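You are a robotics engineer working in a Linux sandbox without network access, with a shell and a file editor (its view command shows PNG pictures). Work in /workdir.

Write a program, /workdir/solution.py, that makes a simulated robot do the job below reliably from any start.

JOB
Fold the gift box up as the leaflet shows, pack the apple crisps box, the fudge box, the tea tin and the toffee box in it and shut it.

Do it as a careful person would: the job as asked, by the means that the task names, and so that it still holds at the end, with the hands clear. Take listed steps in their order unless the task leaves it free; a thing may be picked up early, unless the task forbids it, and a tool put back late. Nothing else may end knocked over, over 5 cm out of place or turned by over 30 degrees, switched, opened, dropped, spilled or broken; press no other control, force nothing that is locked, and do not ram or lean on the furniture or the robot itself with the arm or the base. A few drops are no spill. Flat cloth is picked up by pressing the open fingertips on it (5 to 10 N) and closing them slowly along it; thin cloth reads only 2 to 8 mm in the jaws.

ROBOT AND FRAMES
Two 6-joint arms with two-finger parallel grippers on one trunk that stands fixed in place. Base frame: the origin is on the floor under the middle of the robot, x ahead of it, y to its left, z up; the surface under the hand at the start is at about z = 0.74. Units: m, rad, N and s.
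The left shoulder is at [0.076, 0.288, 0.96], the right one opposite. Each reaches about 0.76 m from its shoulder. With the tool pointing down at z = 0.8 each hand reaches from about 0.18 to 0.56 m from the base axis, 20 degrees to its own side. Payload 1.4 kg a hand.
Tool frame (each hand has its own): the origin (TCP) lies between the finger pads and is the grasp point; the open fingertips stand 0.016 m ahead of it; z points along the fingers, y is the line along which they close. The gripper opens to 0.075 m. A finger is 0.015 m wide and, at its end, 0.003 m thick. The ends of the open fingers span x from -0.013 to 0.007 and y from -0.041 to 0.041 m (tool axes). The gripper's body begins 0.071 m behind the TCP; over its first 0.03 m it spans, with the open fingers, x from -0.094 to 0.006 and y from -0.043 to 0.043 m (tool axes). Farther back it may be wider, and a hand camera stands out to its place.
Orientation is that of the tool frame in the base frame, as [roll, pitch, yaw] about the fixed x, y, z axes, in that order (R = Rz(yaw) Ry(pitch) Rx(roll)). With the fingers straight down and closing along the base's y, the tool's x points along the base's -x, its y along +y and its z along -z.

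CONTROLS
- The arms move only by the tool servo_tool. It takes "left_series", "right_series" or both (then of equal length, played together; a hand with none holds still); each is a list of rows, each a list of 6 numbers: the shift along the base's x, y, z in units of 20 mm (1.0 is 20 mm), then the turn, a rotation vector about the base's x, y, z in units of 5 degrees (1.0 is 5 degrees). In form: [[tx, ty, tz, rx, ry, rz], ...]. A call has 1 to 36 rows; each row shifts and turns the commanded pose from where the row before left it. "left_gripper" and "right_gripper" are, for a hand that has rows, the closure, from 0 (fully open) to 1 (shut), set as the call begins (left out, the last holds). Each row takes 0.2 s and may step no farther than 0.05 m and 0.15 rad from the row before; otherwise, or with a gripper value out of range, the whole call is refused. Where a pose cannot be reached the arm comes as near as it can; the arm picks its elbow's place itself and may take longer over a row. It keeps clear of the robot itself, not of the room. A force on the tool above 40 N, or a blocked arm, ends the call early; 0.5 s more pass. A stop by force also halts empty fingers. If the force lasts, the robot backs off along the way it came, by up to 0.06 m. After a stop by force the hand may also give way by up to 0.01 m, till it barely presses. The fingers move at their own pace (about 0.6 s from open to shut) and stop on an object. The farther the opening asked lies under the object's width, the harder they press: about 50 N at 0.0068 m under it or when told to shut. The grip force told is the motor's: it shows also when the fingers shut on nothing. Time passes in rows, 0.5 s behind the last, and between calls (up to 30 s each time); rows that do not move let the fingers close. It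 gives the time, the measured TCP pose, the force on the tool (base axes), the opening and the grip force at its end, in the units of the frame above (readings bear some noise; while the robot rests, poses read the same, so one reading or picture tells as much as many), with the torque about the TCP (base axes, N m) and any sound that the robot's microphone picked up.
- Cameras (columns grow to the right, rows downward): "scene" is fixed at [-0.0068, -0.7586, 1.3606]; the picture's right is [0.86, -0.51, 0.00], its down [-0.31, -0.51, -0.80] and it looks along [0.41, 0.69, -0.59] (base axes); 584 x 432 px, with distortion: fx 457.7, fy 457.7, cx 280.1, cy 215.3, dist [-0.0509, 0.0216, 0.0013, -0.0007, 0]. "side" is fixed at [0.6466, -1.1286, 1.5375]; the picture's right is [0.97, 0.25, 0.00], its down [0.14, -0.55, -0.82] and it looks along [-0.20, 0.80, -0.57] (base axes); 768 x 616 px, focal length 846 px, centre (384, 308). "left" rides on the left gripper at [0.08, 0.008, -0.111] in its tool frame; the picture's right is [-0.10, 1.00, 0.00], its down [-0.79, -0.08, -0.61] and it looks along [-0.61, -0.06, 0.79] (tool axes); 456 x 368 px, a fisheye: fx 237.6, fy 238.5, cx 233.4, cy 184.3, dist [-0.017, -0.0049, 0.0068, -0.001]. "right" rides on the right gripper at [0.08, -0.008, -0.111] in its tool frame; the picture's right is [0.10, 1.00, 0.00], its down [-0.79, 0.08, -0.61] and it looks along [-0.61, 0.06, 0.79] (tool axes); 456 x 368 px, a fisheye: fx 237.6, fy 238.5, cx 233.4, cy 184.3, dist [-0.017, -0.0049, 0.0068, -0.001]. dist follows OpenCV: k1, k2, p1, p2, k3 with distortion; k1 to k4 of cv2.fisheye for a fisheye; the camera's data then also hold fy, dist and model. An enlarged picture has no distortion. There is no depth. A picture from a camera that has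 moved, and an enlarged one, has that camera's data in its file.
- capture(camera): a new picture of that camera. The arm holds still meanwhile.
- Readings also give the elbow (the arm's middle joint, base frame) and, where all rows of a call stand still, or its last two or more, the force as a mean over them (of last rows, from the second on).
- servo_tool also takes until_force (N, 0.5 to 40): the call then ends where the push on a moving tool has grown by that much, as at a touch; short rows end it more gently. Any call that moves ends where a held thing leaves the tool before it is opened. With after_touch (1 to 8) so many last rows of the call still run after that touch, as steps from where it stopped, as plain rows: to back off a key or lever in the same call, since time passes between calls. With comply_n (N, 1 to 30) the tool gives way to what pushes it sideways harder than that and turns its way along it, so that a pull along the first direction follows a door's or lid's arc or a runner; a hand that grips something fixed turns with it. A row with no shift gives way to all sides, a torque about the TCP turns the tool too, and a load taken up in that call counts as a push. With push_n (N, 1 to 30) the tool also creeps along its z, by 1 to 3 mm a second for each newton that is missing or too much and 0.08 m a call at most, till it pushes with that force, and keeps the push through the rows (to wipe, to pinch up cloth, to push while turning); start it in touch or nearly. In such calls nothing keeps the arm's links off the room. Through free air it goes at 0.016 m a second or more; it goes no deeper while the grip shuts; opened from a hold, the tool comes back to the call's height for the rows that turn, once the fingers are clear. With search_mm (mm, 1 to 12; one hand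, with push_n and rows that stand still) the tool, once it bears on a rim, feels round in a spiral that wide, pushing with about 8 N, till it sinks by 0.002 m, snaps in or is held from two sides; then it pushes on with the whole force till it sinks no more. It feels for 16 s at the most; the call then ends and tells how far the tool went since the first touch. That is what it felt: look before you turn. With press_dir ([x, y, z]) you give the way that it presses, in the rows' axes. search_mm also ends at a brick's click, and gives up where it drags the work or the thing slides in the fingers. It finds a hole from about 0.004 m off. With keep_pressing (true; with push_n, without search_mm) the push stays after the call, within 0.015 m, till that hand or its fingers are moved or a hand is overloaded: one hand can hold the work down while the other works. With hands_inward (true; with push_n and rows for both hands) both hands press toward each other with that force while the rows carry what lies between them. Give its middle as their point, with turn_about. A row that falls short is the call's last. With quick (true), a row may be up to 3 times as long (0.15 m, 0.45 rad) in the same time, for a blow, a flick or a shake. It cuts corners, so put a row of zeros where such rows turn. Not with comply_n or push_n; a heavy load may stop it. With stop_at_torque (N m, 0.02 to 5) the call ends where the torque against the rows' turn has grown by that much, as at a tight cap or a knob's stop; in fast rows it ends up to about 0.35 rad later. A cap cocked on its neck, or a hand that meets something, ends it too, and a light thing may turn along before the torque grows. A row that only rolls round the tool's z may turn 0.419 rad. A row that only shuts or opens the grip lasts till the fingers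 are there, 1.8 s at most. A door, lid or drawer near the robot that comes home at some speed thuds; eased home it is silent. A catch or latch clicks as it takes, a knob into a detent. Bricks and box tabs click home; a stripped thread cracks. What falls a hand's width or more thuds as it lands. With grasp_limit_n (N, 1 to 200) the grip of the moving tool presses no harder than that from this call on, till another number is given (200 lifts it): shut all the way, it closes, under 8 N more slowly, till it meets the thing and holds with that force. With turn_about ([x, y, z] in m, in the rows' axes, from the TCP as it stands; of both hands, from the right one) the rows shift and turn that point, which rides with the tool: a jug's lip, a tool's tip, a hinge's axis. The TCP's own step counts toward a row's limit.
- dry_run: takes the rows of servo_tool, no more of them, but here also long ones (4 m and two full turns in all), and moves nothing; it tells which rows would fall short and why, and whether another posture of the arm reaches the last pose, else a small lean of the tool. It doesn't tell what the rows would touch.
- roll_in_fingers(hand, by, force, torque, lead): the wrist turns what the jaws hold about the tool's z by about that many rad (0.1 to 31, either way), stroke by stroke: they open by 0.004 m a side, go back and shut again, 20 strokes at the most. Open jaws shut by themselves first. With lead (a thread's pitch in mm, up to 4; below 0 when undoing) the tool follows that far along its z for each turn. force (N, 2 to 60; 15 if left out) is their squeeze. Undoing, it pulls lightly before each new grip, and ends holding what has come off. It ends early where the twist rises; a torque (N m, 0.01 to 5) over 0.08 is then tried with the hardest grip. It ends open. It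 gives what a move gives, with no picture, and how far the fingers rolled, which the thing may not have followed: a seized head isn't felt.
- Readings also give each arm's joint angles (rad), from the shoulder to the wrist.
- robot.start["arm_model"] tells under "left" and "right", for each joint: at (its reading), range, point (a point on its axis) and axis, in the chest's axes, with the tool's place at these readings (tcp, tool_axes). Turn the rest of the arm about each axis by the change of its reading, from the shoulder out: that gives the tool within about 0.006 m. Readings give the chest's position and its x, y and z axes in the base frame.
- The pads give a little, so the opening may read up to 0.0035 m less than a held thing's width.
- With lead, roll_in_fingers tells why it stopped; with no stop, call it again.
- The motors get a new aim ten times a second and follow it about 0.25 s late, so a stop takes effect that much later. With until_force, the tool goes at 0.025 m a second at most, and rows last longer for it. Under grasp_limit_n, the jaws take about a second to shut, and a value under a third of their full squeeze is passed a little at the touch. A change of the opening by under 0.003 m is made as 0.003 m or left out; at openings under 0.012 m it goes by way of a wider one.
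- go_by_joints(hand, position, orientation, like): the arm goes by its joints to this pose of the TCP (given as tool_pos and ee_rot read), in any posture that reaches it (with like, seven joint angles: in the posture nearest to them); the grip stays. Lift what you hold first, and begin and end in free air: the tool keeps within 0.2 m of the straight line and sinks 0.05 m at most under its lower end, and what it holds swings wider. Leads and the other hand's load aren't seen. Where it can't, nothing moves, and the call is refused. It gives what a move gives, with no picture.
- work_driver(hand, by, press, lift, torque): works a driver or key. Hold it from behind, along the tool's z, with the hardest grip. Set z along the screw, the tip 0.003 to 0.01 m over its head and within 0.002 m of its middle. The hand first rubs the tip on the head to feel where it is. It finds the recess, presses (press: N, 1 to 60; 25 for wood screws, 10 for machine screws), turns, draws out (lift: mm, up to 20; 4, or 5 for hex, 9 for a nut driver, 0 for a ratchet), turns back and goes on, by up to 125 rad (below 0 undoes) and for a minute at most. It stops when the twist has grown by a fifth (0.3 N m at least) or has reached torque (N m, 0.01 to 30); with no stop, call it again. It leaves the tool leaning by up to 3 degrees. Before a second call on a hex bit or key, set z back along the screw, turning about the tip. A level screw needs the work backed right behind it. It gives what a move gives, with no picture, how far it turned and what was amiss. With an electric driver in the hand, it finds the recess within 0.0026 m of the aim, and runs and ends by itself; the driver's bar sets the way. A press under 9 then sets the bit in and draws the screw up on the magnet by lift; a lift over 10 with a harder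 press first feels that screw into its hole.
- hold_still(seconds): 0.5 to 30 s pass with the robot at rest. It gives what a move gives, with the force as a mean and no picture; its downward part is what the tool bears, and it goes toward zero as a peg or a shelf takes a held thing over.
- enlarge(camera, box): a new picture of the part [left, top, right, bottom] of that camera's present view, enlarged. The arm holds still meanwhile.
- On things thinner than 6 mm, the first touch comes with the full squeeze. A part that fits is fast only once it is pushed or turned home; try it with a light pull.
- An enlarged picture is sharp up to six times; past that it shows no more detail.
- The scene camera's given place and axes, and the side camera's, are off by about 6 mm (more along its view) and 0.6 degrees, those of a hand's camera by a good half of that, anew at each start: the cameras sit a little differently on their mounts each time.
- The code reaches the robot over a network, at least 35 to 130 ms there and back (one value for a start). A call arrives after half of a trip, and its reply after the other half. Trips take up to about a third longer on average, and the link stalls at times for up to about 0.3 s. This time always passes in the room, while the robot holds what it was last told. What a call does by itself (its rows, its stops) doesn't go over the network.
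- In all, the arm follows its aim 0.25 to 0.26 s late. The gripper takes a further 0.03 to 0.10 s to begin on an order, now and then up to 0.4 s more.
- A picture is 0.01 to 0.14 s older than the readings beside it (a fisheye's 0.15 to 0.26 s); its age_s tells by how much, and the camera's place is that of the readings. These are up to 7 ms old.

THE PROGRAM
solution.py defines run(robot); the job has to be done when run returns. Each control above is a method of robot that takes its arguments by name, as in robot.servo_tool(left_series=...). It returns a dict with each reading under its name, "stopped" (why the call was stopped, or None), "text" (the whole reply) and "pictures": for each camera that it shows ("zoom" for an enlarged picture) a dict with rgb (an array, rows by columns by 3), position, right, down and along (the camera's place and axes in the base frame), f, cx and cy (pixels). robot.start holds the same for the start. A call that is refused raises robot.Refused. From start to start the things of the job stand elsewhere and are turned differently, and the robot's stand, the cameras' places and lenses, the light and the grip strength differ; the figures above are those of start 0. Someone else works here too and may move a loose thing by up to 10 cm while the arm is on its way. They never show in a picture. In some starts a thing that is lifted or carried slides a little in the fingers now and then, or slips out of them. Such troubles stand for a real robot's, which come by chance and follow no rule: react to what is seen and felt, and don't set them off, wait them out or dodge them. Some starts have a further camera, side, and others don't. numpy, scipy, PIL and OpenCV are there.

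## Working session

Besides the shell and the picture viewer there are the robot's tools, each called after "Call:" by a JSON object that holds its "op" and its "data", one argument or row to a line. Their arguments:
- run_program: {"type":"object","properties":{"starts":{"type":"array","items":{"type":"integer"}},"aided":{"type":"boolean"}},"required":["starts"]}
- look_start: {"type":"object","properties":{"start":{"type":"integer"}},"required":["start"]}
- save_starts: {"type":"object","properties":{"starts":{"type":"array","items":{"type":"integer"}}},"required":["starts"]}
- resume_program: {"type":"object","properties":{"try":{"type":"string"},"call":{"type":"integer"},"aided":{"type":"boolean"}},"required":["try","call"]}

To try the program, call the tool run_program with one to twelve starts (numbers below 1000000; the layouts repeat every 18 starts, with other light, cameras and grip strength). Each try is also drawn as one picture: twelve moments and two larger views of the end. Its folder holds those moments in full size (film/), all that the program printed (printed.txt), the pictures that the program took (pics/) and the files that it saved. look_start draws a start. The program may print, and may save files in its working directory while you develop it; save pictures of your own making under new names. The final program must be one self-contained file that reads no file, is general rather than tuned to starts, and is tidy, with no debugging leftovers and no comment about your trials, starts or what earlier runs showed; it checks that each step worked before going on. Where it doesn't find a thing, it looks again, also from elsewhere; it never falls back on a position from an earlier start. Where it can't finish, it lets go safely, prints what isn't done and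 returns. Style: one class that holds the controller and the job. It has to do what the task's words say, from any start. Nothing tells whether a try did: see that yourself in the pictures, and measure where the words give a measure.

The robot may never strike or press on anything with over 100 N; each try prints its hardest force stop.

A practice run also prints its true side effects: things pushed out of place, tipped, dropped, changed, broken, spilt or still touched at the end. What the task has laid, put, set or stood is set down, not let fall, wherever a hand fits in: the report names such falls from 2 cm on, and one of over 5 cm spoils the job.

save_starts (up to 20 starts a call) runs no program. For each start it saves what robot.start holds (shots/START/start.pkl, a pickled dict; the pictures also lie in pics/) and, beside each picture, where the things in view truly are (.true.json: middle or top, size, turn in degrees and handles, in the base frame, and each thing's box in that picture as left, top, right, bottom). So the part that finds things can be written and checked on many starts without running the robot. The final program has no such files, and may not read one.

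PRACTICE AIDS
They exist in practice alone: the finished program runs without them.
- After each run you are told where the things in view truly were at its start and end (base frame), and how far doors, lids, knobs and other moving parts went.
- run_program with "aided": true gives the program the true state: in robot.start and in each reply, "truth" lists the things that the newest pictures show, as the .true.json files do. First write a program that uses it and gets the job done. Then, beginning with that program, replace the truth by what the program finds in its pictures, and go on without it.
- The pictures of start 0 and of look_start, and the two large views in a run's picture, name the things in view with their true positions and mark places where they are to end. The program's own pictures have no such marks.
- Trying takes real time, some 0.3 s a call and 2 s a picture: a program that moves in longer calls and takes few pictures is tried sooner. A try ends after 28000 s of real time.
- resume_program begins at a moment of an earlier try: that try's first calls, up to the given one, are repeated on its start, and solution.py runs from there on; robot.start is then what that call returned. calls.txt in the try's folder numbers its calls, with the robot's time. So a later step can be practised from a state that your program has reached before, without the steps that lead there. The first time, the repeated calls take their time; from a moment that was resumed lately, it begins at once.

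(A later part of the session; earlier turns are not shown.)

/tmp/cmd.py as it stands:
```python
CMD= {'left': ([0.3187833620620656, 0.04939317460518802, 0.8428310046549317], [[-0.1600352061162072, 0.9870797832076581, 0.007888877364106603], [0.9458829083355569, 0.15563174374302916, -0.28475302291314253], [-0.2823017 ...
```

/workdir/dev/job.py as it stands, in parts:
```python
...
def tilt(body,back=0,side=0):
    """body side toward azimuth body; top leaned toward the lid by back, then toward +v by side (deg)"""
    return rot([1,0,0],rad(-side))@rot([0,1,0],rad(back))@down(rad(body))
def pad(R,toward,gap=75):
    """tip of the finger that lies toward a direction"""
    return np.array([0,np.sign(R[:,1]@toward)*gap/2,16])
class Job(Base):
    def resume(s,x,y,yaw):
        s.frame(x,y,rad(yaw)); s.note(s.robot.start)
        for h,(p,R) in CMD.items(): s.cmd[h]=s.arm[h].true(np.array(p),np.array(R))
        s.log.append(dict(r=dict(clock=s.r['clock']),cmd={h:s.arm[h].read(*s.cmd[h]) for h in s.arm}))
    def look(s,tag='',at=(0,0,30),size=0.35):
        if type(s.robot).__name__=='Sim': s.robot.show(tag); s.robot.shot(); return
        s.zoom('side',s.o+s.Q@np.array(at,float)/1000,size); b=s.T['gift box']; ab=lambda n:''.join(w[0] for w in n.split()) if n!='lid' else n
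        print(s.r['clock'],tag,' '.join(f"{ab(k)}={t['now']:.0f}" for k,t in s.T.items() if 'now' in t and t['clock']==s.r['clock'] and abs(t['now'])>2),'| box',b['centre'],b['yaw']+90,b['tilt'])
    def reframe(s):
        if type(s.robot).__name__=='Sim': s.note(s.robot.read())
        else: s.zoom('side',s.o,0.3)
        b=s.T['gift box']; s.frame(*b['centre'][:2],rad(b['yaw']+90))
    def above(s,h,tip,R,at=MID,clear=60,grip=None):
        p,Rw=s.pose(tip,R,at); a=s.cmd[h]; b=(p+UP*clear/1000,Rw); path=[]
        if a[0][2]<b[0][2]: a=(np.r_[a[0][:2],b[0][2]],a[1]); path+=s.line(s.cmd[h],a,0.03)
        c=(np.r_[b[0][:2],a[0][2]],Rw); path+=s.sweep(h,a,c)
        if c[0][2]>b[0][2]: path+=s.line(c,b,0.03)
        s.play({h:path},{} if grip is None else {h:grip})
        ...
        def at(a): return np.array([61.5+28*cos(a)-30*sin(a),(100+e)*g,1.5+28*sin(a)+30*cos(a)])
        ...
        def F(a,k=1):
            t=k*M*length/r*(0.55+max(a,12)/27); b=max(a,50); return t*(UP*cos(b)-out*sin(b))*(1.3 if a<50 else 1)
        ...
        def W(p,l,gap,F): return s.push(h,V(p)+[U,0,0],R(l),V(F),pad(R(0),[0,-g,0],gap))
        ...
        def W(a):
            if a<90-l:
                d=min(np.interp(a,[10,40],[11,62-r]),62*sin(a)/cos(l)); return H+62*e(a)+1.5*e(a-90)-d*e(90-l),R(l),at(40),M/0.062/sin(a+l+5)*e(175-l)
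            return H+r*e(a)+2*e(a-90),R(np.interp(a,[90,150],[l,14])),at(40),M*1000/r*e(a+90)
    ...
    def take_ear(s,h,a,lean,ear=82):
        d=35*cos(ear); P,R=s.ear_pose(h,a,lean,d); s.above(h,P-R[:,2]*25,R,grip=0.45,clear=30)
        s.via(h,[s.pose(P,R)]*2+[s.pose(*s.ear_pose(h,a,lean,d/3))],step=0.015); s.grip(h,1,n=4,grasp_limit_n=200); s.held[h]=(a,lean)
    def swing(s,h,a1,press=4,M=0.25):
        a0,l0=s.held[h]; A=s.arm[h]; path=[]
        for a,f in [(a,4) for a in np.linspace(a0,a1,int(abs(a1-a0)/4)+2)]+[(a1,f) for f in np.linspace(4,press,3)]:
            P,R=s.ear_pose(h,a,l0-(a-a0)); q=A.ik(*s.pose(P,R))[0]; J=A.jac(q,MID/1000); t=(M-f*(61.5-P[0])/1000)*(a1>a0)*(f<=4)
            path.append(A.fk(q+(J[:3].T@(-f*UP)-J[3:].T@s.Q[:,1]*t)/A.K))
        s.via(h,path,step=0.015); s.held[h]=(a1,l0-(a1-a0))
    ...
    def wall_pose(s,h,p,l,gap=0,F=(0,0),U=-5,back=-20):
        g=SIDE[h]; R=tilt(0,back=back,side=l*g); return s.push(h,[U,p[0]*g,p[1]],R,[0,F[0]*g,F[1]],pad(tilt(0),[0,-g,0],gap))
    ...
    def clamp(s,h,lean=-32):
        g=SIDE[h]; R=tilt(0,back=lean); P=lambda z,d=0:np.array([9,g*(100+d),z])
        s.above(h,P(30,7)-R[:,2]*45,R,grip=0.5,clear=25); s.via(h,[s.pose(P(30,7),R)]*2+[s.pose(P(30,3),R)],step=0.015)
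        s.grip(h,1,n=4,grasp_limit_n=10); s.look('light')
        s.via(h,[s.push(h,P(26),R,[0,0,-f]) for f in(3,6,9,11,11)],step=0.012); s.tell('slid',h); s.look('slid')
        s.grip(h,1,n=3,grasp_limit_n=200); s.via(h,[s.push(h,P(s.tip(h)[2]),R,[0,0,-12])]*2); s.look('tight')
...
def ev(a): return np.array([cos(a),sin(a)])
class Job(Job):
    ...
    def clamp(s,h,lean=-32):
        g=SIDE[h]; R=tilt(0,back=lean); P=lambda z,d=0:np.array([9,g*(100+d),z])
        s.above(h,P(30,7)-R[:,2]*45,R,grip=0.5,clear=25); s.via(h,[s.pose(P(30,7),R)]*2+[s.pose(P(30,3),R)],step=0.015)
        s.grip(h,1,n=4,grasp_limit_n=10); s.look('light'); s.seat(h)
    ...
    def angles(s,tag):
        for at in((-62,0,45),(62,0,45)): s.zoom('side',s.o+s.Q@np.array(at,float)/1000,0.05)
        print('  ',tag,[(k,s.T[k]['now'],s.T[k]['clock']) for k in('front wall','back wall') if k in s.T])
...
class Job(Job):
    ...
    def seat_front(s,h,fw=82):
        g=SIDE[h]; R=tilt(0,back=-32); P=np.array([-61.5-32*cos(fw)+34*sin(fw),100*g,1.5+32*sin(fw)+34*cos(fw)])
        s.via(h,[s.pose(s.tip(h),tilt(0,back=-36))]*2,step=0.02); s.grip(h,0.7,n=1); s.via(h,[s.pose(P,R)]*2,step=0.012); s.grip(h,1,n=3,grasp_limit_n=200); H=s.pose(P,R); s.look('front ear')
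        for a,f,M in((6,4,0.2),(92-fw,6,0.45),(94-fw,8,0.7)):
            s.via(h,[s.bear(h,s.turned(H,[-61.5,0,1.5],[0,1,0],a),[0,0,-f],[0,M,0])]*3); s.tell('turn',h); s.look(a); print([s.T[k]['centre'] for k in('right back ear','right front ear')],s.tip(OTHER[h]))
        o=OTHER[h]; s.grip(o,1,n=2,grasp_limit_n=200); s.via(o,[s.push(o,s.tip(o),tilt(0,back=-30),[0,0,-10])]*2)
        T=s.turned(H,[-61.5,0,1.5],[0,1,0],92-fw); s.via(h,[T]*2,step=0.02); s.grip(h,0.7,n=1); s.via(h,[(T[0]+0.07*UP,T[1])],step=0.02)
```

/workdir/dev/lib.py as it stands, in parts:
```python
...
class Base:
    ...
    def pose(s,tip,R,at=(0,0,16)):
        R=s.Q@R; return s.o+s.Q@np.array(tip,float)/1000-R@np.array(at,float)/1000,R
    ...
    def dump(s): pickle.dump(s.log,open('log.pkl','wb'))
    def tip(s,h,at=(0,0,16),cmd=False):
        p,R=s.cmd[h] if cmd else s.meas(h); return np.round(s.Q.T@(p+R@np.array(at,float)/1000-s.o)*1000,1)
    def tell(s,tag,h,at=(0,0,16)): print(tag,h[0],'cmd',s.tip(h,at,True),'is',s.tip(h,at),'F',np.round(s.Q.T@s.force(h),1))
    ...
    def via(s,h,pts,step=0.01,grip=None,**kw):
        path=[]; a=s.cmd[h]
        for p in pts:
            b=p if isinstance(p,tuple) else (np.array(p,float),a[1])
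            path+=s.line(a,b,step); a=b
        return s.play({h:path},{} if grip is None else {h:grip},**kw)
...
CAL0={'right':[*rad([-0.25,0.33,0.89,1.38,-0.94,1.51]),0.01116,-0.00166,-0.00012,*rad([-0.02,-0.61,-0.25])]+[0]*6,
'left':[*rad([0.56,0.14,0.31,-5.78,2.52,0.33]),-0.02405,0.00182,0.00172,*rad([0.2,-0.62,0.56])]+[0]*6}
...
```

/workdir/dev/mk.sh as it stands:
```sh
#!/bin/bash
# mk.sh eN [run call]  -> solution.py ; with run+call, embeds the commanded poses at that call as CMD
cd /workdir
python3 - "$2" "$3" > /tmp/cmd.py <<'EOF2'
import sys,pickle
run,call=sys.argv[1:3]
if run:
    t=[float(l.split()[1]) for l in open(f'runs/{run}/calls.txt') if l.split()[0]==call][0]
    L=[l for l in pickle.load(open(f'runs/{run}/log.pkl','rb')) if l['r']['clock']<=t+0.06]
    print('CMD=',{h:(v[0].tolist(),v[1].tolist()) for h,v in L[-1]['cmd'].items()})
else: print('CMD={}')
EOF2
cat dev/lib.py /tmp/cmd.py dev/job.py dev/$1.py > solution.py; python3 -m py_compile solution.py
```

```bash
cd /workdir && sed -n 1,34p dev/job.py && echo ... && sed -n 119,134p dev/job.py && echo ... && sed -n 210,225p dev/job.py && sed -n 239,242p dev/job.py && sed -n 260,269p dev/job.py && sed -n 309,311p dev/job.py && sed -n 345,366p dev/job.py && sed -n 385,392p dev/job.py && sed -n 400,410p dev/job.py; cat runs/058_start0/printed.txt | cut -c1-220 | tail -40
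```

```text
def sin(a): return np.sin(rad(a))
def cos(a): return np.cos(rad(a))
MID=np.array([0,0,16.]); OTHER={'left':'right','right':'left'}; SIDE={'left':1,'right':-1}
def tilt(body,back=0,side=0):
    """body side toward azimuth body; top leaned toward the lid by back, then toward +v by side (deg)"""
    return rot([1,0,0],rad(-side))@rot([0,1,0],rad(back))@down(rad(body))
def pad(R,toward,gap=75):
    """tip of the finger that lies toward a direction"""
    return np.array([0,np.sign(R[:,1]@toward)*gap/2,16])
class Job(Base):
    def resume(s,x,y,yaw):
        s.frame(x,y,rad(yaw)); s.note(s.robot.start)
        for h,(p,R) in CMD.items(): s.cmd[h]=s.arm[h].true(np.array(p),np.array(R))
        s.log.append(dict(r=dict(clock=s.r['clock']),cmd={h:s.arm[h].read(*s.cmd[h]) for h in s.arm}))
    def look(s,tag='',at=(0,0,30),size=0.35):
        if type(s.robot).__name__=='Sim': s.robot.show(tag); s.robot.shot(); return
        s.zoom('side',s.o+s.Q@np.array(at,float)/1000,size); b=s.T['gift box']; ab=lambda n:''.join(w[0] for w in n.split()) if n!='lid' else n
        print(s.r['clock'],tag,' '.join(f"{ab(k)}={t['now']:.0f}" for k,t in s.T.items() if 'now' in t and t['clock']==s.r['clock'] and abs(t['now'])>2),'| box',b['centre'],b['yaw']+90,b['tilt'])
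    def reframe(s):
        if type(s.robot).__name__=='Sim': s.note(s.robot.read())
        else: s.zoom('side',s.o,0.3)
        b=s.T['gift box']; s.frame(*b['centre'][:2],rad(b['yaw']+90))
    def above(s,h,tip,R,at=MID,clear=60,grip=None):
        p,Rw=s.pose(tip,R,at); a=s.cmd[h]; b=(p+UP*clear/1000,Rw); path=[]
        if a[0][2]<b[0][2]: a=(np.r_[a[0][:2],b[0][2]],a[1]); path+=s.line(s.cmd[h],a,0.03)
        c=(np.r_[b[0][:2],a[0][2]],Rw); path+=s.sweep(h,a,c)
        if c[0][2]>b[0][2]: path+=s.line(c,b,0.03)
        s.play({h:path},{} if grip is None else {h:grip})
    def away(s,h,up=60):
        g=SIDE[h]; a=s.cmd[h]; b=(np.r_[a[0][:2],max(a[0][2],min(0.93,a[0][2]+up/1000))],a[1]); s.play({h:s.line(a,b)+s.sweep(h,b,(np.array([0.33,0.33*g,0.93]),down(0)))})
    def hold(s,h,tip,R,F=(0,0,-15),clear=90):
        s.above(h,tip,R,grip=1,clear=clear); s.via(h,[s.pose(np.add(tip,[0,0,10]),R)]+[s.pose(tip,R)]*2+[s.push(h,tip,R,F)]*3,step=0.015,grasp_limit_n=200)
    def unhold(s,h,tip,R,up=90):
        s.via(h,[s.pose(tip,R)]*2+[s.pose(np.add(tip,[0,0,up]),R)],step=0.015)
...
    def dry(s,paths):
        n=max(len(v) for v in paths.values()); a={}
        for h,v in paths.items():
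            p,R=s.arm[h].read(*s.cmd[h]); rows=[]
            for b in list(v)+[v[-1]]*(n-len(v)):
                p1,R1=s.arm[h].read(*s.arm[h].tame(*b)); rows.append([float(x) for x in np.r_[(p1-p)/0.02,deg(rvec(R1@R.T))/5]]); p,R=p1,R1
            a[h+'_series']=rows
        return s.robot.dry_run(**a)['text']
    def steer(s,h,way,k=1,grip=None,tries=1,tol=4):
        """way: (tip, orientation, point of the tool, expected force); the force is scaled until the tip gets to the end"""
        for i in range(tries):
            s.via(h,[s.push(h,p,R,k*np.array(F),at) for p,R,at,F in way+way[-1:]],step=0.015,grip=grip); way=way[-1:]; p,R,at,F=way[0]
            q,Q=s.push(h,p,R,F,at); D=s.Q.T@(q+Q@at/1000-s.o)*1000-p; lag=(p-s.tip(h,at))@unit(F)
            k=float(np.clip(k+lag/(D@unit(F)),0.6*k,1.5*k)); print('   steer',np.round(p),s.tip(h,at),'lag %.1f k %.2f'%(lag,k),np.round(s.Q.T@s.force(h),1))
            if lag<tol: break
        return k
...
    def ear_pose(s,h,a,lean,d=0,r=34,e=35):
        return np.array([61.5+r*cos(a)-e*sin(a),(100+d)*SIDE[h],1.5+r*sin(a)+e*cos(a)]),tilt(0,back=lean)
    def take_ear(s,h,a,lean,ear=82):
        d=35*cos(ear); P,R=s.ear_pose(h,a,lean,d); s.above(h,P-R[:,2]*25,R,grip=0.45,clear=30)
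        s.via(h,[s.pose(P,R)]*2+[s.pose(*s.ear_pose(h,a,lean,d/3))],step=0.015); s.grip(h,1,n=4,grasp_limit_n=200); s.held[h]=(a,lean)
    def swing(s,h,a1,press=4,M=0.25):
        a0,l0=s.held[h]; A=s.arm[h]; path=[]
        for a,f in [(a,4) for a in np.linspace(a0,a1,int(abs(a1-a0)/4)+2)]+[(a1,f) for f in np.linspace(4,press,3)]:
            P,R=s.ear_pose(h,a,l0-(a-a0)); q=A.ik(*s.pose(P,R))[0]; J=A.jac(q,MID/1000); t=(M-f*(61.5-P[0])/1000)*(a1>a0)*(f<=4)
            path.append(A.fk(q+(J[:3].T@(-f*UP)-J[3:].T@s.Q[:,1]*t)/A.K))
        s.via(h,path,step=0.015); s.held[h]=(a1,l0-(a1-a0))
    def leave_ear(s,h):
        P,R=s.ear_pose(h,*s.held[h]); s.via(h,[s.pose(P,R)]*2,step=0.02); s.grip(h,0.6,n=1); s.via(h,[s.pose(P-R[:,2]*45+10*UP,R),s.pose(P-R[:,2]*55+50*UP,R)],step=0.02)
    def sync(s,h):
        if type(s.robot).__name__=='Sim': return
        p,R=s.arm[h].read(*s.cmd[h]); s.tell('sync0',h); s.r=s.robot.go_by_joints(hand=h,position=p.tolist(),orientation=Rot.from_matrix(R).as_euler('xyz').tolist()); s.tell('sync1',h)
    def bear(s,h,pose,F,M=(0,0,0),at=MID):
        A=s.arm[h]; q=A.ik(*pose)[0]; return A.fk(q+A.jac(q,np.array(at)/1000).T@np.r_[s.Q@np.array(F,float),s.Q@np.array(M,float)]/A.K)
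    def turned(s,pose,point,axis,a):
        c=s.o+s.Q@np.array(point,float)/1000; T=rot(s.Q@np.array(axis,float),rad(a)); return c+T@(pose[0]-c),T@pose[1]
    def wall_pose(s,h,p,l,gap=0,F=(0,0),U=-5,back=-20):
        g=SIDE[h]; R=tilt(0,back=back,side=l*g); return s.push(h,[U,p[0]*g,p[1]],R,[0,F[0]*g,F[1]],pad(tilt(0),[0,-g,0],gap))
    def raise_side(s,h):
        g=SIDE[h]; o=OTHER[h]; W=lambda *a:s.wall_pose(h,*a); H=s.meas(o); T=lambda a:s.bear(o,s.turned(H,[0,-105*g,0],[g,0,0],a),[0,0,-10],[g*a*0.02,0,0])
        E=lambda a:np.array([103,1.5])+130.5*ev(a)+3*ev(a-90)-20*ev(max(a,45)); lean=lambda a:np.interp(a,[48,74],[55,35])
        s.above(h,[-5,256*g,14],tilt(0,-20,55*g),grip=1,clear=70); s.play({o:[T(a) for a in(0,2,4,6,7,7)],h:s.line(s.cmd[h],W([256,14],55))})
        s.via(h,[W([217,14],55)],step=0.012); s.look('under')
        s.play({o:[T(a) for a in(6,5,4,3,2,1,0)],h:[W(E(a),55,0,ev(a+90)*(a-12)/7) for a in np.linspace(13,20,7)]}); s.look('level')
        s.via(h,[W(E(a),lean(a),0,1.4*ev(a+90)) for a in(*range(24,95,5),94)],step=0.015); s.tell('94',h); s.look('raised')
        s.via(h,[W(E(a),35) for a in(80,65,50)]+[W(E(40)+[40,0],35),W(E(40)+[50,50],35)],step=0.025); s.look('free')
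    def angles(s,tag):
        for at in((-62,0,45),(62,0,45)): s.zoom('side',s.o+s.Q@np.array(at,float)/1000,0.05)
        print('  ',tag,[(k,s.T[k]['now'],s.T[k]['clock']) for k in('front wall','back wall') if k in s.T])
class Job(Job):
    def roll(s,h,M=0.14,r0=23):
        g=SIDE[h]; W=lambda *a:s.wall_pose(h,*a); L=lambda t:s.look(t,(0,90*g,40),0.25); at=lambda gap:pad(tilt(0),[0,-g,0],gap)
        A=lambda a,r=110:np.array([103,1.5])+r*ev(a)+3*ev(a-90)
        s.above(h,[-5,255*g,22],tilt(0,-20,50*g),grip=1,clear=90)
        s.via(h,[W([255,22],50),W(A(13),50)]+[W(A(a),np.interp(a,[48,74],[50,35]),0,1.3*ev(a+90)*min(1,(a-13)/20)) for a in range(19,75,5)],step=0.015)
        S=lambda f,r:np.array([103,64.8])+r*ev(90+f)+2.5*ev(f)
        s.via(h,[W(A(74),35,52,1.3*ev(164))]*2+[W(A(82,100),35,52,1.5*ev(172)),W(S(0,r0),35,52,2*ev(190))],grip=1-52/75,step=0.012); L('f0')
        for F in((10,20,30),(45,60),(75,90,105)):
            s.via(h,[W(S(f,r0),35,52,M*1000/r0*ev(180+f)) for f in F+F[-1:]],step=0.012); s.tell('f%d'%F[-1],h,at(52)); L('f')
        B=lambda f,r:np.array([96.2,64.8])+r*ev(90+f)+2.5*ev(f)
        for f,r,l,F in((115,25,30,(-1.5,-5)),(130,35,22,(-0.5,-3.5)),(150,43,10,(0,-3)),(165,46,4,(0,-3))):
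            p=B(f,r); gap=(104.5-p[0])/cos(l)
            s.via(h,[W(p,l,gap,F)]*2,grip=1-gap/75,step=0.015,grasp_limit_n=200) or s.via(h,[W(p,l,gap,F)]*2); L('f%d'%f)
    def home(s,h):
        g=SIDE[h]; L=lambda t:s.look(t,(0,90*g,40),0.25); palm=np.array([6,0,-67.]); R=tilt(0,back=-38); P=np.array([22,99.5*g,17.])
        s.via(h,[s.pose(P,R)]*2); s.tell('lean',h); s.grip(h,1,n=5,grasp_limit_n=7); L('light'); print(s.r[h+'_opening'],s.r[h+'_grip_force'])
        Q=P+R@(palm-MID)
        for f,z in((5,69),(11,68),(17,67),(22,66)):
            s.via(h,[s.push(h,[Q[0],Q[1],z],R,[1,0,-f],palm)]*3); s.tell('press',h); s.tell('palm',h,palm); L(f); print(s.r[h+'_opening'],s.r[h+'_grip_force'])
            if 'click' in s.r['text']: break
        s.via(h,[s.pose(P,R)]*3); s.grip(h,0.6); L('open')
    def tuck_ear(s,h,a0=-45,e=38,z=46,lean=22):
        g=SIDE[h]; R=tilt(-90*g,side=lean*g); at=lambda gap:pad(R,[1,0,0],gap)+[-9,0,0]
        W=lambda a,gap,f=1.0:s.push(h,[-65+e*sin(a)-4*cos(a)*(a<90),g*(100+e*cos(a)),z],R,f*np.array([cos(a),-g*sin(a),0])*(a<125),at(gap))
        P=s.Q.T@(W(a0,45,0)[0]-s.o)*1000; s.above(h,P,R,at=np.zeros(3),grip=0.4,clear=45)
        s.via(h,[W(a0,45,0)]*2+[W(a,45) for a in np.arange(a0+10,106,10)],step=0.015); s.look('swept')
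        s.via(h,[W(120,34),W(130,34)],grip=1-34/75); s.look('130')
        s.via(h,[W(150,18),W(178,3),W(178,3)],grip=1,grasp_limit_n=200); s.look('shut'); print(s.r[h+'_opening'])
        p,Q=W(130,34,0); s.via(h,[(p,Q),(p+0.02*UP,Q),(p+0.05*UP,Q)],grip=1-34/75,step=0.015); s.look('free')
    def clamp(s,h,lean=-30,N=14):
        g=SIDE[h]; R=tilt(0,back=lean); P=np.array([-0.5,100*g,13.])
        s.via(h,[s.pose(P+[0,2*g,0],R)]*2+[s.pose(P,R)],grip=0.7); s.grip(h,1,n=5,grasp_limit_n=N)
        s.via(h,[s.push(h,P,R,[0,0,-5])]*2); s.tell('clamp',h); print(s.r[h+'_opening'],s.r[h+'_grip_force'])
    def seat_front(s,h,fw=82):
        g=SIDE[h]; R=tilt(0,back=-32); P=np.array([-61.5-32*cos(fw)+34*sin(fw),100*g,1.5+32*sin(fw)+34*cos(fw)])
        s.via(h,[s.pose(s.tip(h),tilt(0,back=-36))]*2,step=0.02); s.grip(h,0.7,n=1); s.via(h,[s.pose(P,R)]*2,step=0.012); s.grip(h,1,n=3,grasp_limit_n=200); H=s.pose(P,R); s.look('front ear')
        for a,f,M in((6,4,0.2),(92-fw,6,0.45),(94-fw,8,0.7)):
            s.via(h,[s.bear(h,s.turned(H,[-61.5,0,1.5],[0,1,0],a),[0,0,-f],[0,M,0])]*3); s.tell('turn',h); s.look(a); print([s.T[k]['centre'] for k in('right back ear','right front ear')],s.tip(OTHER[h]))
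        o=OTHER[h]; s.grip(o,1,n=2,grasp_limit_n=200); s.via(o,[s.push(o,s.tip(o),tilt(0,back=-30),[0,0,-10])]*2)
        T=s.turned(H,[-61.5,0,1.5],[0,1,0],92-fw); s.via(h,[T]*2,step=0.02); s.grip(h,0.7,n=1); s.via(h,[(T[0]+0.07*UP,T[1])],step=0.02)
[[0.43, -0.141, 0.771], [0.361, -0.15, 0.775]] [  -2.1 -100.6   11.5]
turn l cmd [-49.6 116.1  15.8] is [-27.8 102.6  35. ] F [-1.7  2.9  6.7]
437.2 10 rfe=89 rbe=89 lfe=90 low=31 fw=88 lbe=90 | box [0.382, -0.046, 0.742] 7.0 1
[[0.428, -0.142, 0.771], [0.36, -0.15, 0.774]] [  -4.4 -101.1   10. ]
turn l cmd [-58.  121.7  10. ] is [-27.7 103.1  31.7] F [-1.5  2.1  8.6]
438.7 12 rfe=89 rbe=89 lfe=89 low=31 fw=92 lbe=89 | box [0.381, -0.047, 0.742] 7.0 0
[[0.425, -0.143, 0.772], [0.36, -0.151, 0.772]] [  -7.2 -102.2    8.1]
445.1 alone rfe=89 rbe=89 lfe=89 low=31 lbe=88 | box [0.38, -0.047, 0.742] 7.0 0
[[0.425, -0.143, 0.771], [0.359, -0.151, 0.771]]
455.1 f0 rfe=89 rbe=89 lfe=90 low=87 lwt=8 lbe=90 liw=7 llw=-5 | box [0.38, -0.047, 0.742] 7.0 0
f30 l cmd [-12.   83.8  88.3] is [-5.  96.6 86.7] F [0.7 5.6 2.8]
456.8 f rfe=89 rbe=89 lfe=90 low=90 lwt=14 lbe=90 liw=12 llw=-7 | box [0.379, -0.048, 0.742] 7.0 0
f60 l cmd [-19.4  91.3  62. ] is [-4.7 89.2 80.5] F [-1.1  6.4  6.5]
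458.4 f rfe=89 rbe=89 lfe=90 low=90 lwt=33 lbe=90 liw=20 llw=-6 | box [0.379, -0.048, 0.741] 7.0 0
f105 l cmd [-25.6 109.4  27.4] is [-3.4 84.7 66.3] F [-1.2  3.  11.4]
460.3 f rfe=89 rbe=89 lfe=90 low=90 lwt=68 lbe=90 liw=26 llw=-2 | box [0.379, -0.048, 0.741] 7.0 0
461.8 f115 rfe=90 rbe=90 lfe=90 low=90 lwt=68 lbe=90 liw=29 llw=-2 | box [0.38, -0.049, 0.741] 7.0 0
463.9 f130 rfe=90 rbe=89 lfe=90 low=90 lwt=67 lbe=90 liw=60 | box [0.38, -0.049, 0.741] 7.0 0
465.6 f150 rfe=90 rbe=89 lfe=90 low=90 lwt=67 lbe=90 liw=82 | box [0.38, -0.049, 0.741] 7.0 0
466.7 f165 rfe=90 rbe=89 lfe=90 low=90 lwt=68 lbe=90 liw=96 | box [0.38, -0.049, 0.741] 7.0 0
lean l cmd [22.  99.5 17. ] is [15.6 93.  15.4] F [-0.4 -0.6  0.6]
470.6 light rfe=91 rbe=91 lfe=90 low=90 lwt=67 lbe=90 liw=113 | box [0.383, -0.049, 0.742] 6.0 0
0.0092 7.5
press l cmd [ 15.8 109.8  -3.8] is [18.5 99.6 14.2] F [-5.5  3.5 10.1]
palm l cmd [-38.4 107.5  59.3] is [-37.2  99.1  76. ] F [-5.5  3.5 10.1]
472.2 5 rfe=91 rbe=91 lfe=90 low=90 lwt=67 lbe=90 liw=113 | box [0.383, -0.049, 0.741] 5.0 0
0.0092 8.0
press l cmd [  2.6 124.1 -19.8] is [ 19.8 100.3   9.8] F [-3.4  0.6 11.3]
palm l cmd [-48.4 118.8  45.7] is [-36.5  99.5  71.1] F [-3.4  0.6 11.3]
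473.9 11 rfe=91 rbe=91 lfe=90 low=90 lwt=67 lbe=90 liw=113 | box [0.383, -0.049, 0.741] 5.0 0
0.0092 8.5
press l cmd [-11.  138.9 -34.5] is [ 19.9 101.3   8.4] F [-4.   0.5 16.2]
palm l cmd [-58.  130.4  33.7] is [-35.9 100.4  70.2] F [-4.   0.5 16.2]
475.6 17 rfe=91 rbe=91 lfe=90 low=90 lwt=68 lbe=90 liw=112 | box [0.383, -0.049, 0.741] 5.0 0
0.0092 8.1
press l cmd [-22.6 151.7 -45.7] is [ 19.5 102.    5.1] F [-5.6  1.2 20.9]
palm l cmd [-60.9 139.8  27.2] is [-30.7 100.3  71.5] F [-5.6  1.2 20.9]
477.1 22 rfe=91 rbe=91 lfe=90 low=90 lwt=68 lbe=90 liw=112 | box [0.383, -0.049, 0.741] 5.0 0
0.0096 10.4
481.5 open rfe=89 rbe=89 lfe=90 low=89 lwt=61 lbe=90 liw=105 | box [0.38, -0.048, 0.742] 7.0 0
```

```bash
cd /workdir && cat > dev/e46.py <<'EOF'
class Job(Job):
    def roll(s,h,M=0.14,r0=23):
        g=SIDE[h]; W=lambda *a:s.wall_pose(h,*a); L=lambda t:s.look(t,(0,90*g,40),0.25); at=lambda gap:pad(tilt(0),[0,-g,0],gap)
        A=lambda a,r=110:np.array([103,1.5])+r*ev(a)+3*ev(a-90)
        s.above(h,[-5,255*g,22],tilt(0,-20,50*g),grip=1,clear=90)
        s.via(h,[W([255,22],50),W(A(13),50)]+[W(A(a),np.interp(a,[48,74],[50,35]),0,1.3*ev(a+90)*min(1,(a-13)/20)) for a in range(19,75,5)],step=0.015)
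        S=lambda f,r:np.array([103,64.8])+r*ev(90+f)+2.5*ev(f)
        s.via(h,[W(A(74),35,52,1.3*ev(164))]*2+[W(A(82,100),35,52,1.5*ev(172)),W(S(0,r0),35,52,2*ev(190))],grip=1-52/75,step=0.012); L('f0')
        for F in((10,20,30,45,60),(75,90,105),(120,)):
            s.via(h,[W(S(f,r0),35,52,M*1000/r0*ev(180+f)) for f in F+F[-1:]],step=0.012); s.tell('f%d'%F[-1],h,at(52)); L('f')
        for r,N in((18,12),(15,17)):
            s.via(h,[W(S(115,r),35,52,N*ev(285))]*3,step=0.012); s.tell('r%d'%r,h,at(52)); L('f')
        s.angles('walls')
def run(robot,cal=CAL0):
    s=Job(robot,cal); s.resume(.383,-.046,8); s.held={}; E=lambda:print([s.T[k]['centre'] for k in('right back ear','right front ear')])
    s.take_ear('left',91,-34,ear=89); s.swing('left',89,5); s.look('taken'); s.via('right',[s.pose(s.tip('right'),tilt(0,back=-30))]*2); s.clamp('right'); s.seat_front('left',82); s.look('alone'); E(); s.reframe(); s.angles('walls'); s.dump()
    s.roll('left'); s.dump()
EOF
bash dev/mk.sh e46 057_start0 260; head -3 runs/058_start0/calls.txt
```

```text
1 1.6 s servo_tool
2 4.0 s servo_tool
3 6.6 s servo_tool
```

Call:
{"op": "resume_program", "data": {
  "try": "057_start0",
  "call": 260,
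  "aided": true
}}

```text
start 0: the program ran to its end; ended at 465 s after 46 calls; force stops 0; side effects: gift box right front ear is still touched; gift box right back ear is still touched; gift box left inner is still touched; gift box left dust is still touched; picture: runs/059_start0/film.png
truly, at the start (base frame, m): gift box middle [0.342, -0.112, 0.741], turned -74.0 degrees; apple crisps box middle [0.467, 0.264, 0.755], turned 56.0 degrees; gift box inside top [0.346, -0.111, 0.743], turned -74.0 degrees; fudge box middle [0.469, 0.147, 0.753], turned 85.0 degrees; tea tin middle [0.338, -0.477, 0.756], turned -158.0 degrees; toffee box middle [0.572, -0.274, 0.752], turned 176.0 degrees; gift box left wall top middle [0.296, 0.052, 0.741], turned to 0.0 degrees (shut 90.0, open 0.0); gift box left inner wall middle [0.287, 0.085, 0.741], turned to 0.0 degrees (shut 90.0, open 0.0); gift box left outer wall middle [0.306, 0.018, 0.741], turned to 0.0 degrees (shut 90.0, open 0.0); gift box left back ear middle [0.396, 0.036, 0.741], turned to 0.0 degrees (shut 90.0, open 0.0); gift box left front ear middle [0.219, -0.014, 0.741], turned to -0.0 degrees (shut 90.0, open 0.0); gift box right front ear middle [0.287, -0.259, 0.741], turned to -0.0 degrees (shut 90.0, open 0.0); gift box right outer wall middle [0.378, -0.242, 0.741], turned to 0.0 degrees (shut 90.0, open 0.0); gift box left lid wing middle [0.489, 0.049, 0.741], turned to 0.0 degrees (shut 90.0, open 0.0); gift box right wall top middle [0.387, -0.275, 0.741], turned to 0.0 degrees (shut 90.0, open 0.0); gift box back wall middle [0.431, -0.087, 0.741], turned to -0.0 degrees (shut 90.0, open 0.0)
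truly, at the end (base frame, m): gift box middle [0.38, -0.05, 0.741], turned -84.0 degrees; apple crisps box middle [0.467, 0.264, 0.755], turned 56.0 degrees; gift box inside top [0.384, -0.049, 0.743], turned -84.0 degrees; fudge box middle [0.469, 0.147, 0.753], turned 85.0 degrees; tea tin middle [0.338, -0.477, 0.756], turned -158.0 degrees; toffee box middle [0.572, -0.274, 0.752], turned 176.0 degrees; gift box left wall top middle [0.369, 0.05, 0.806], turned to 69.5 degrees (shut 90.0, open 0.0); gift box left outer wall middle [0.368, 0.053, 0.773], turned to 89.9 degrees (shut 90.0, open 0.0); gift box right front ear middle [0.358, -0.153, 0.771], turned to 90.1 degrees (shut 90.0, open 0.0); gift box left front ear middle [0.336, 0.046, 0.771], turned to 90.0 degrees (shut 90.0, open 0.0); gift box left inner wall middle [0.371, 0.03, 0.781], turned to 77.9 degrees (shut 90.0, open 0.0); gift box right outer wall middle [0.395, -0.184, 0.742], turned to 0.8 degrees (shut 90.0, open 0.0); gift box right back ear middle [0.424, -0.145, 0.771], turned to 90.1 degrees (shut 90.0, open 0.0); gift box left back ear middle [0.402, 0.053, 0.771], turned to 89.6 degrees (shut 90.0, open 0.0); gift box right wall top middle [0.399, -0.219, 0.743], turned to 0.9 degrees (shut 90.0, open 0.0); gift box right inner wall middle [0.403, -0.253, 0.744], turned to 0.0 degrees (shut 90.0, open 0.0)
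truly, parts that move: gift box left wall top turns from 90 (shut) to 0 (open) degrees: 0 at the start, 0 to 69.5 on the way, 69.5 at the end; gift box left inner wall turns from 90 (shut) to 0 (open) degrees: 0 at the start, 0 to 78.4 on the way, 77.9 at the end; gift box left outer wall turns from 90 (shut) to 0 (open) degrees: 0 at the start, 0 to 90.4 on the way, 89.9 at the end; gift box left back ear turns from 90 (shut) to 0 (open) degrees: 0 at the start, 0 to 91.5 on the way, 89.6 at the end; gift box left front ear turns from 90 (shut) to 0 (open) degrees: -0 at the start, -0 to 90.9 on the way, 90 at the end; gift box right front ear turns from 90 (shut) to 0 (open) degrees: -0 at the start, -0 to 90.3 on the way, 90.1 at the end; gift box right outer wall turns from 90 (shut) to 0 (open) degrees: 0 at the start, 0 to 0.8 on the way, 0.8 at the end; gift box left lid wing turns from 90 (shut) to 0 (open) degrees: 0 at the start, -6.5 to 0 on the way, -4.4 at the end
421.8 taken rfe=89 rbe=89 lfe=91 low=31 lbe=92 | box [0.385, -0.044, 0.742] 6.0 0
clamp r cmd [ -21.6 -106.    -1. ] is [  -2.4 -100.2   11.7] F [1.2 0.  4. ]
0.0024 16.7
434.6 front ear rfe=89 rbe=89 lfe=89 low=31 fw=83 lbe=88 | box [0.386, -0.046, 0.742] 6.0 0
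turn l cmd [-42.3 110.4  23.2] is [-30.1 102.4  37.4] F [-1.6  2.   4.2]
436.1 6 rfe=90 rbe=89 lfe=90 low=31 fw=85 lbe=88 | box [0.385, -0.046, 0.742] 7.0 1
[[0.43, -0.142, 0.771], [0.361, -0.15, 0.775]] [  -2.  -100.8   11.3]
turn l cmd [-49.6 116.1  15.8] is [-29.8 101.7  33.8] F [-1.9  2.9  7.1]
437.5 10 rfe=90 rbe=90 lfe=88 low=31 fw=90 lbe=88 | box [0.382, -0.048, 0.742] 6.0 0
[[0.425, -0.144, 0.771], [0.359, -0.151, 0.772]] [  -6.1 -102.3    9.1]
turn l cmd [-58.  121.7  10. ] is [-29.2 102.8  32.6] F [-1.5  1.7  9.4]
439.0 12 rfe=90 rbe=90 lfe=88 low=31 fw=92 lbe=88 | box [0.382, -0.049, 0.742] 6.0 0
[[0.424, -0.145, 0.772], [0.359, -0.151, 0.772]] [  -7.1 -102.2    8.5]
445.4 alone rfe=90 rbe=90 lfe=88 low=31 lbe=88 | box [0.381, -0.048, 0.742] 5.0 0
[[0.424, -0.145, 0.771], [0.358, -0.151, 0.771]]
   walls [('front wall', 92.2, 439.0)]
455.2 f0 rfe=90 rbe=90 lfe=90 low=87 lwt=8 lbe=90 llw=-5 liw=7 | box [0.381, -0.049, 0.742] 6.0 0
f60 l cmd [-19.9  90.6  61.9] is [-6.  89.3 80.3] F [-1.1  5.3  8.4]
457.6 f rfe=90 rbe=90 lfe=90 low=90 lwt=32 lbe=90 llw=-6 liw=18 | box [0.38, -0.05, 0.741] 6.0 0
f105 l cmd [-25.5 108.   28. ] is [-4.9 85.5 69.7] F [-2.1  4.4 12.9]
459.5 f rfe=90 rbe=90 lfe=90 low=90 lwt=51 lbe=90 llw=-3 liw=37 | box [0.38, -0.05, 0.741] 6.0 0
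f120 l cmd [-24.8 113.5  20.9] is [-4.3 84.7 65.2] F [-0.7  3.1 11.4]
460.6 f rfe=90 rbe=90 lfe=90 low=90 lwt=63 lbe=90 llw=-4 liw=38 | box [0.38, -0.05, 0.741] 6.0 0
r18 l cmd [-48.6 141.9  -0.4] is [-4.1 88.8 60.2] F [-1.  -1.2 12.9]
462.5 f rfe=90 rbe=90 lfe=90 low=90 lwt=66 lbe=90 llw=-4 liw=46 | box [0.38, -0.05, 0.741] 6.0 0
tamed left 462.5 10
r15 l cmd [-70.3 169.5 -17.8] is [-7.3 93.8 48.3] F [-2.2 -6.4 14.9]
464.4 f rfe=90 rbe=90 lfe=90 low=90 lwt=69 lbe=90 liw=78 | box [0.38, -0.05, 0.741] 6.0 0
   walls [('front wall', 92.2, 439.0)]
```

```bash
cd /workdir && sed -n 45,54p dev/job.py; sed -n 146,154p dev/job.py; grep -ln "pry(" dev/e*.py | tr '\n' ' '; cat dev/e1[789].py | cut -c1-260 | head -30
```

```text
    def drag(s,x,y,yaw):
        H={h:(np.array([0,60*g,4]),tilt(0,back=-14,side=10*g)) for h,g in SIDE.items()}
        for h in H: s.above(h,*H[h],grip=1,clear=90)
        s.play({h:s.line(s.cmd[h],s.pose(*H[h]))+[s.pose(*H[h])]+[s.push(h,*H[h],[0,0,-4])]*2 for h in H})
        a=np.array([*s.o[:2],s.yaw]); b=np.array([x,y,rad(yaw)]); n=int(np.linalg.norm((b-a)*[1,1,.1])/0.008)+2; paths={h:[] for h in H}; last=None
        for t in np.linspace(0,1,n):
            s.frame(*(a+(b-a)*t))
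            for h in H:
                w=(b-a)[2]*np.cross(UP,s.Q@H[h][0]/1000)+np.r_[(b-a)[:2],0]; paths[h].append(s.push(h,*H[h],s.Q.T@unit(w)*2-4*UP))
        s.play(paths); s.play({h:[s.pose(*H[h])]*2+s.line(s.pose(*H[h]),s.pose(H[h][0]+90*UP,H[h][1])) for h in H})
    def pry(s,h,edge,out,body,top=30,N=15,span=73,side=0,again=False):
        out=np.array(out,float); ax=np.cross(out,UP); R=lambda a:rot(ax,rad(a))@tilt(body,0,side); far=lambda w:pad(R(0),-out,w); near=lambda w:pad(R(0),out,w)
        P=np.r_[edge,3]-span*out; L=lambda a,w,f,n:s.push2(h,P,R(a),far(w),[(-f*UP,far(w)),(-n*UP,near(w))]); w=span-2
        s.above(h,P,R(-2.3),far(75),grip=0,clear=30)
        s.via(h,[s.pose(P+5*UP,R(-2.3),far(75))]+[L(-2.3,75,13*f,12*f) for f in(.2,.5,1,1)],step=0.015); s.tell('down',h,near(75))
        s.play({h:[L(-2.3,w,13,12)]*3},{h:1},grasp_limit_n=N); print('open',s.r[h+'_opening'],s.r[h+'_grip_force'])
        if not top: return P,R,far
        s.via(h,[L(a,w,21,-1) for a in np.linspace(-2,top,int(top/4)+2)]); print('open',s.r[h+'_opening']); s.look('pry',P+40*out,0.2)
        s.grip(h,0,n=1); s.via(h,[s.pose(P+2*UP,R(top),far(75)),s.pose(P+40*UP,R(top),far(75))],step=0.02); s.look('free',P+40*out,0.2)
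dev/e13.py dev/e18.py dev/e19.py def run(robot,cal=CAL0):
    s=Job(robot,cal); s.resume(.385,-.098,7.8); s.away('right')
    H=([48,3,4],tilt(0,-5,21)); R=tilt(90,back=-10,side=-3); R2=tilt(90,back=-16,side=-5)
    print(s.dry({'left':[s.push('left',*H,[0,0,-30])],'right':[s.push('right',p,Q,F*1.3,at) for p,Q,at,F in[s.fold_way([-61.5,-55],[-1,0,0],62,R2,1.6,w,26) for w in(0,0,46,81,100,120,140,160)]]}))
    s.hold('left',*H,F=(0,0,-30))
    s.fold('right',[-61.5,-55],[-1,0,0],62.5,160,R,1.6,R2); s.dump()
def run(robot,cal=CAL0):
    s=Job(robot,cal); s.resume(.385,-.098,7.8); h='right'
    s.pry(h,[-123.5,-45],[-1,0,0],90,42,20,span=67); s.reframe()
    P,R,far=s.pry(h,[-123.5,-45],[-1,0,0],90,0,20,span=65)
    for w in(60,50,40,28,16,4):
        s.play({h:[s.push(h,P,R(-2),[0,0,-8],far(w))]*2},{h:1-(w-8)/75 if w>8 else 1},grasp_limit_n=45); print('open',s.r[h+'_opening'],s.r[h+'_grip_force']); s.look('close',P,0.2)
        if s.r[h+'_opening']*1000>w+3: break
    s.dump()
def run(robot,cal=CAL0):
    s=Job(robot,cal); s.resume(.389,-.097,6.4); h='right'; s.tell('pinch',h); r=s.tip(h)[2]
    R0=lambda w:tilt(90,0,-(w-90)*0.3)
    s.turn_wall(h,[-61.5,-42],[-1,0,0],R0,r,90,132,lambda w:0.4+(w-90)*0.004); s.look('over'); s.tell('over',h)
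    s.turn_wall(h,[-61.5,-42],[-1,0,0],R0,r,132,80,lambda w:(w-66)*0.008); s.grip(h,0.5,n=2); s.via(h,[s.pose([-80,-42,90],tilt(90,-8))],step=0.02); s.look('free'); s.reframe()
    H=([15,45,4],tilt(0,back=-5,side=16)); s.hold('left',*H,F=(0,0,-20)); s.front_ear('right'); s.away('right'); s.unhold('left',*H); s.away('left'); s.reframe()
    H=([15,-45,4],tilt(0,back=-5,side=-18)); s.hold('right',*H,F=(0,0,-20)); s.front_ear('left'); s.away('left'); s.unhold('right',*H); s.reframe(); s.look('ears')
    for top,span in((42,73),(45,70)): s.pry(h,[0,-233.5],[0,-1,0],0,top,15,span=span)
    s.dump()
```

View /workdir/runs/059_start0/film.png

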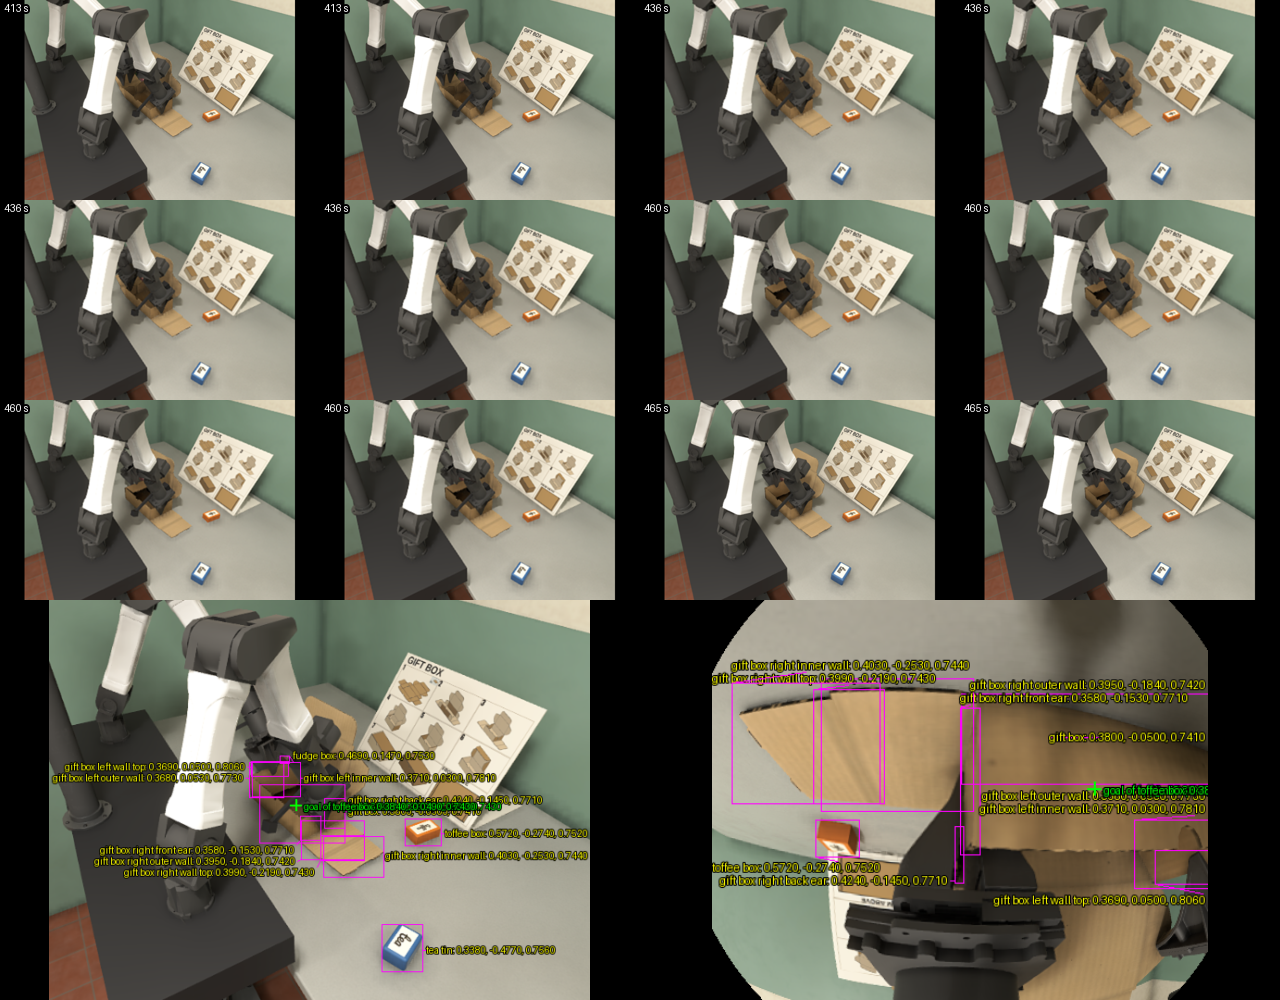

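```bash
cd /workdir && tail -22 runs/059_start0/calls.txt | tr '\n' ';'; cat > dev/e47.py <<'EOF'
def run(robot,cal=CAL0):
    s=Job(robot,cal); s.resume(.381,-.049,6); h='left'; g=1
    W=lambda *a:s.wall_pose(h,*a); L=lambda t:s.look(t,(0,90*g,40),0.25); at=lambda gap:pad(tilt(0),[0,-g,0],gap)
    S=lambda f,r:np.array([103,64.8])+r*ev(90+f)+2.5*ev(f); r0=15
    s.via(h,[W(S(0,r0),35,52,2*ev(190))]*2,step=0.012)
    for F in((10,20,30),(45,),(60,),(75,),(90,),(100,),(110,),(120,)):
        s.via(h,[W(S(f,r0),35,52,(8+f/25)*ev(180+min(f,90))) for f in F+F[-1:]*2],step=0.012); s.tell('f%d'%F[-1],h,at(52)); L('f')
    s.via(h,[W(S(60,r0+3),35,52)]*3,step=0.012); L('back')
    s.via(h,[W(S(20,r0+5),35,52)]*3,step=0.012); L('back')
    s.dump()
EOF
C=$(awk '$2<455.3 && $4=="servo_tool"{c=$1} END{print c}' runs/059_start0/calls.txt); echo $C; bash dev/mk.sh e47 059_start0 $C
```

```text
285 444.1 s servo_tool;286 445.4 s servo_tool;287 445.5 s enlarge;288 445.6 s enlarge;289 445.7 s enlarge;290 445.8 s enlarge;291 448.2 s servo_tool;292 453.0 s servo_tool;293 455.2 s servo_tool;294 455.2 s enlarge;295 457.6 s servo_tool;296 457.7 s enlarge;297 459.5 s servo_tool;298 459.6 s enlarge;299 460.6 s servo_tool;300 460.7 s enlarge;301 462.5 s servo_tool;302 462.5 s enlarge;303 464.4 s servo_tool;304 464.4 s enlarge;305 464.5 s enlarge;306 464.6 s enlarge;293
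```

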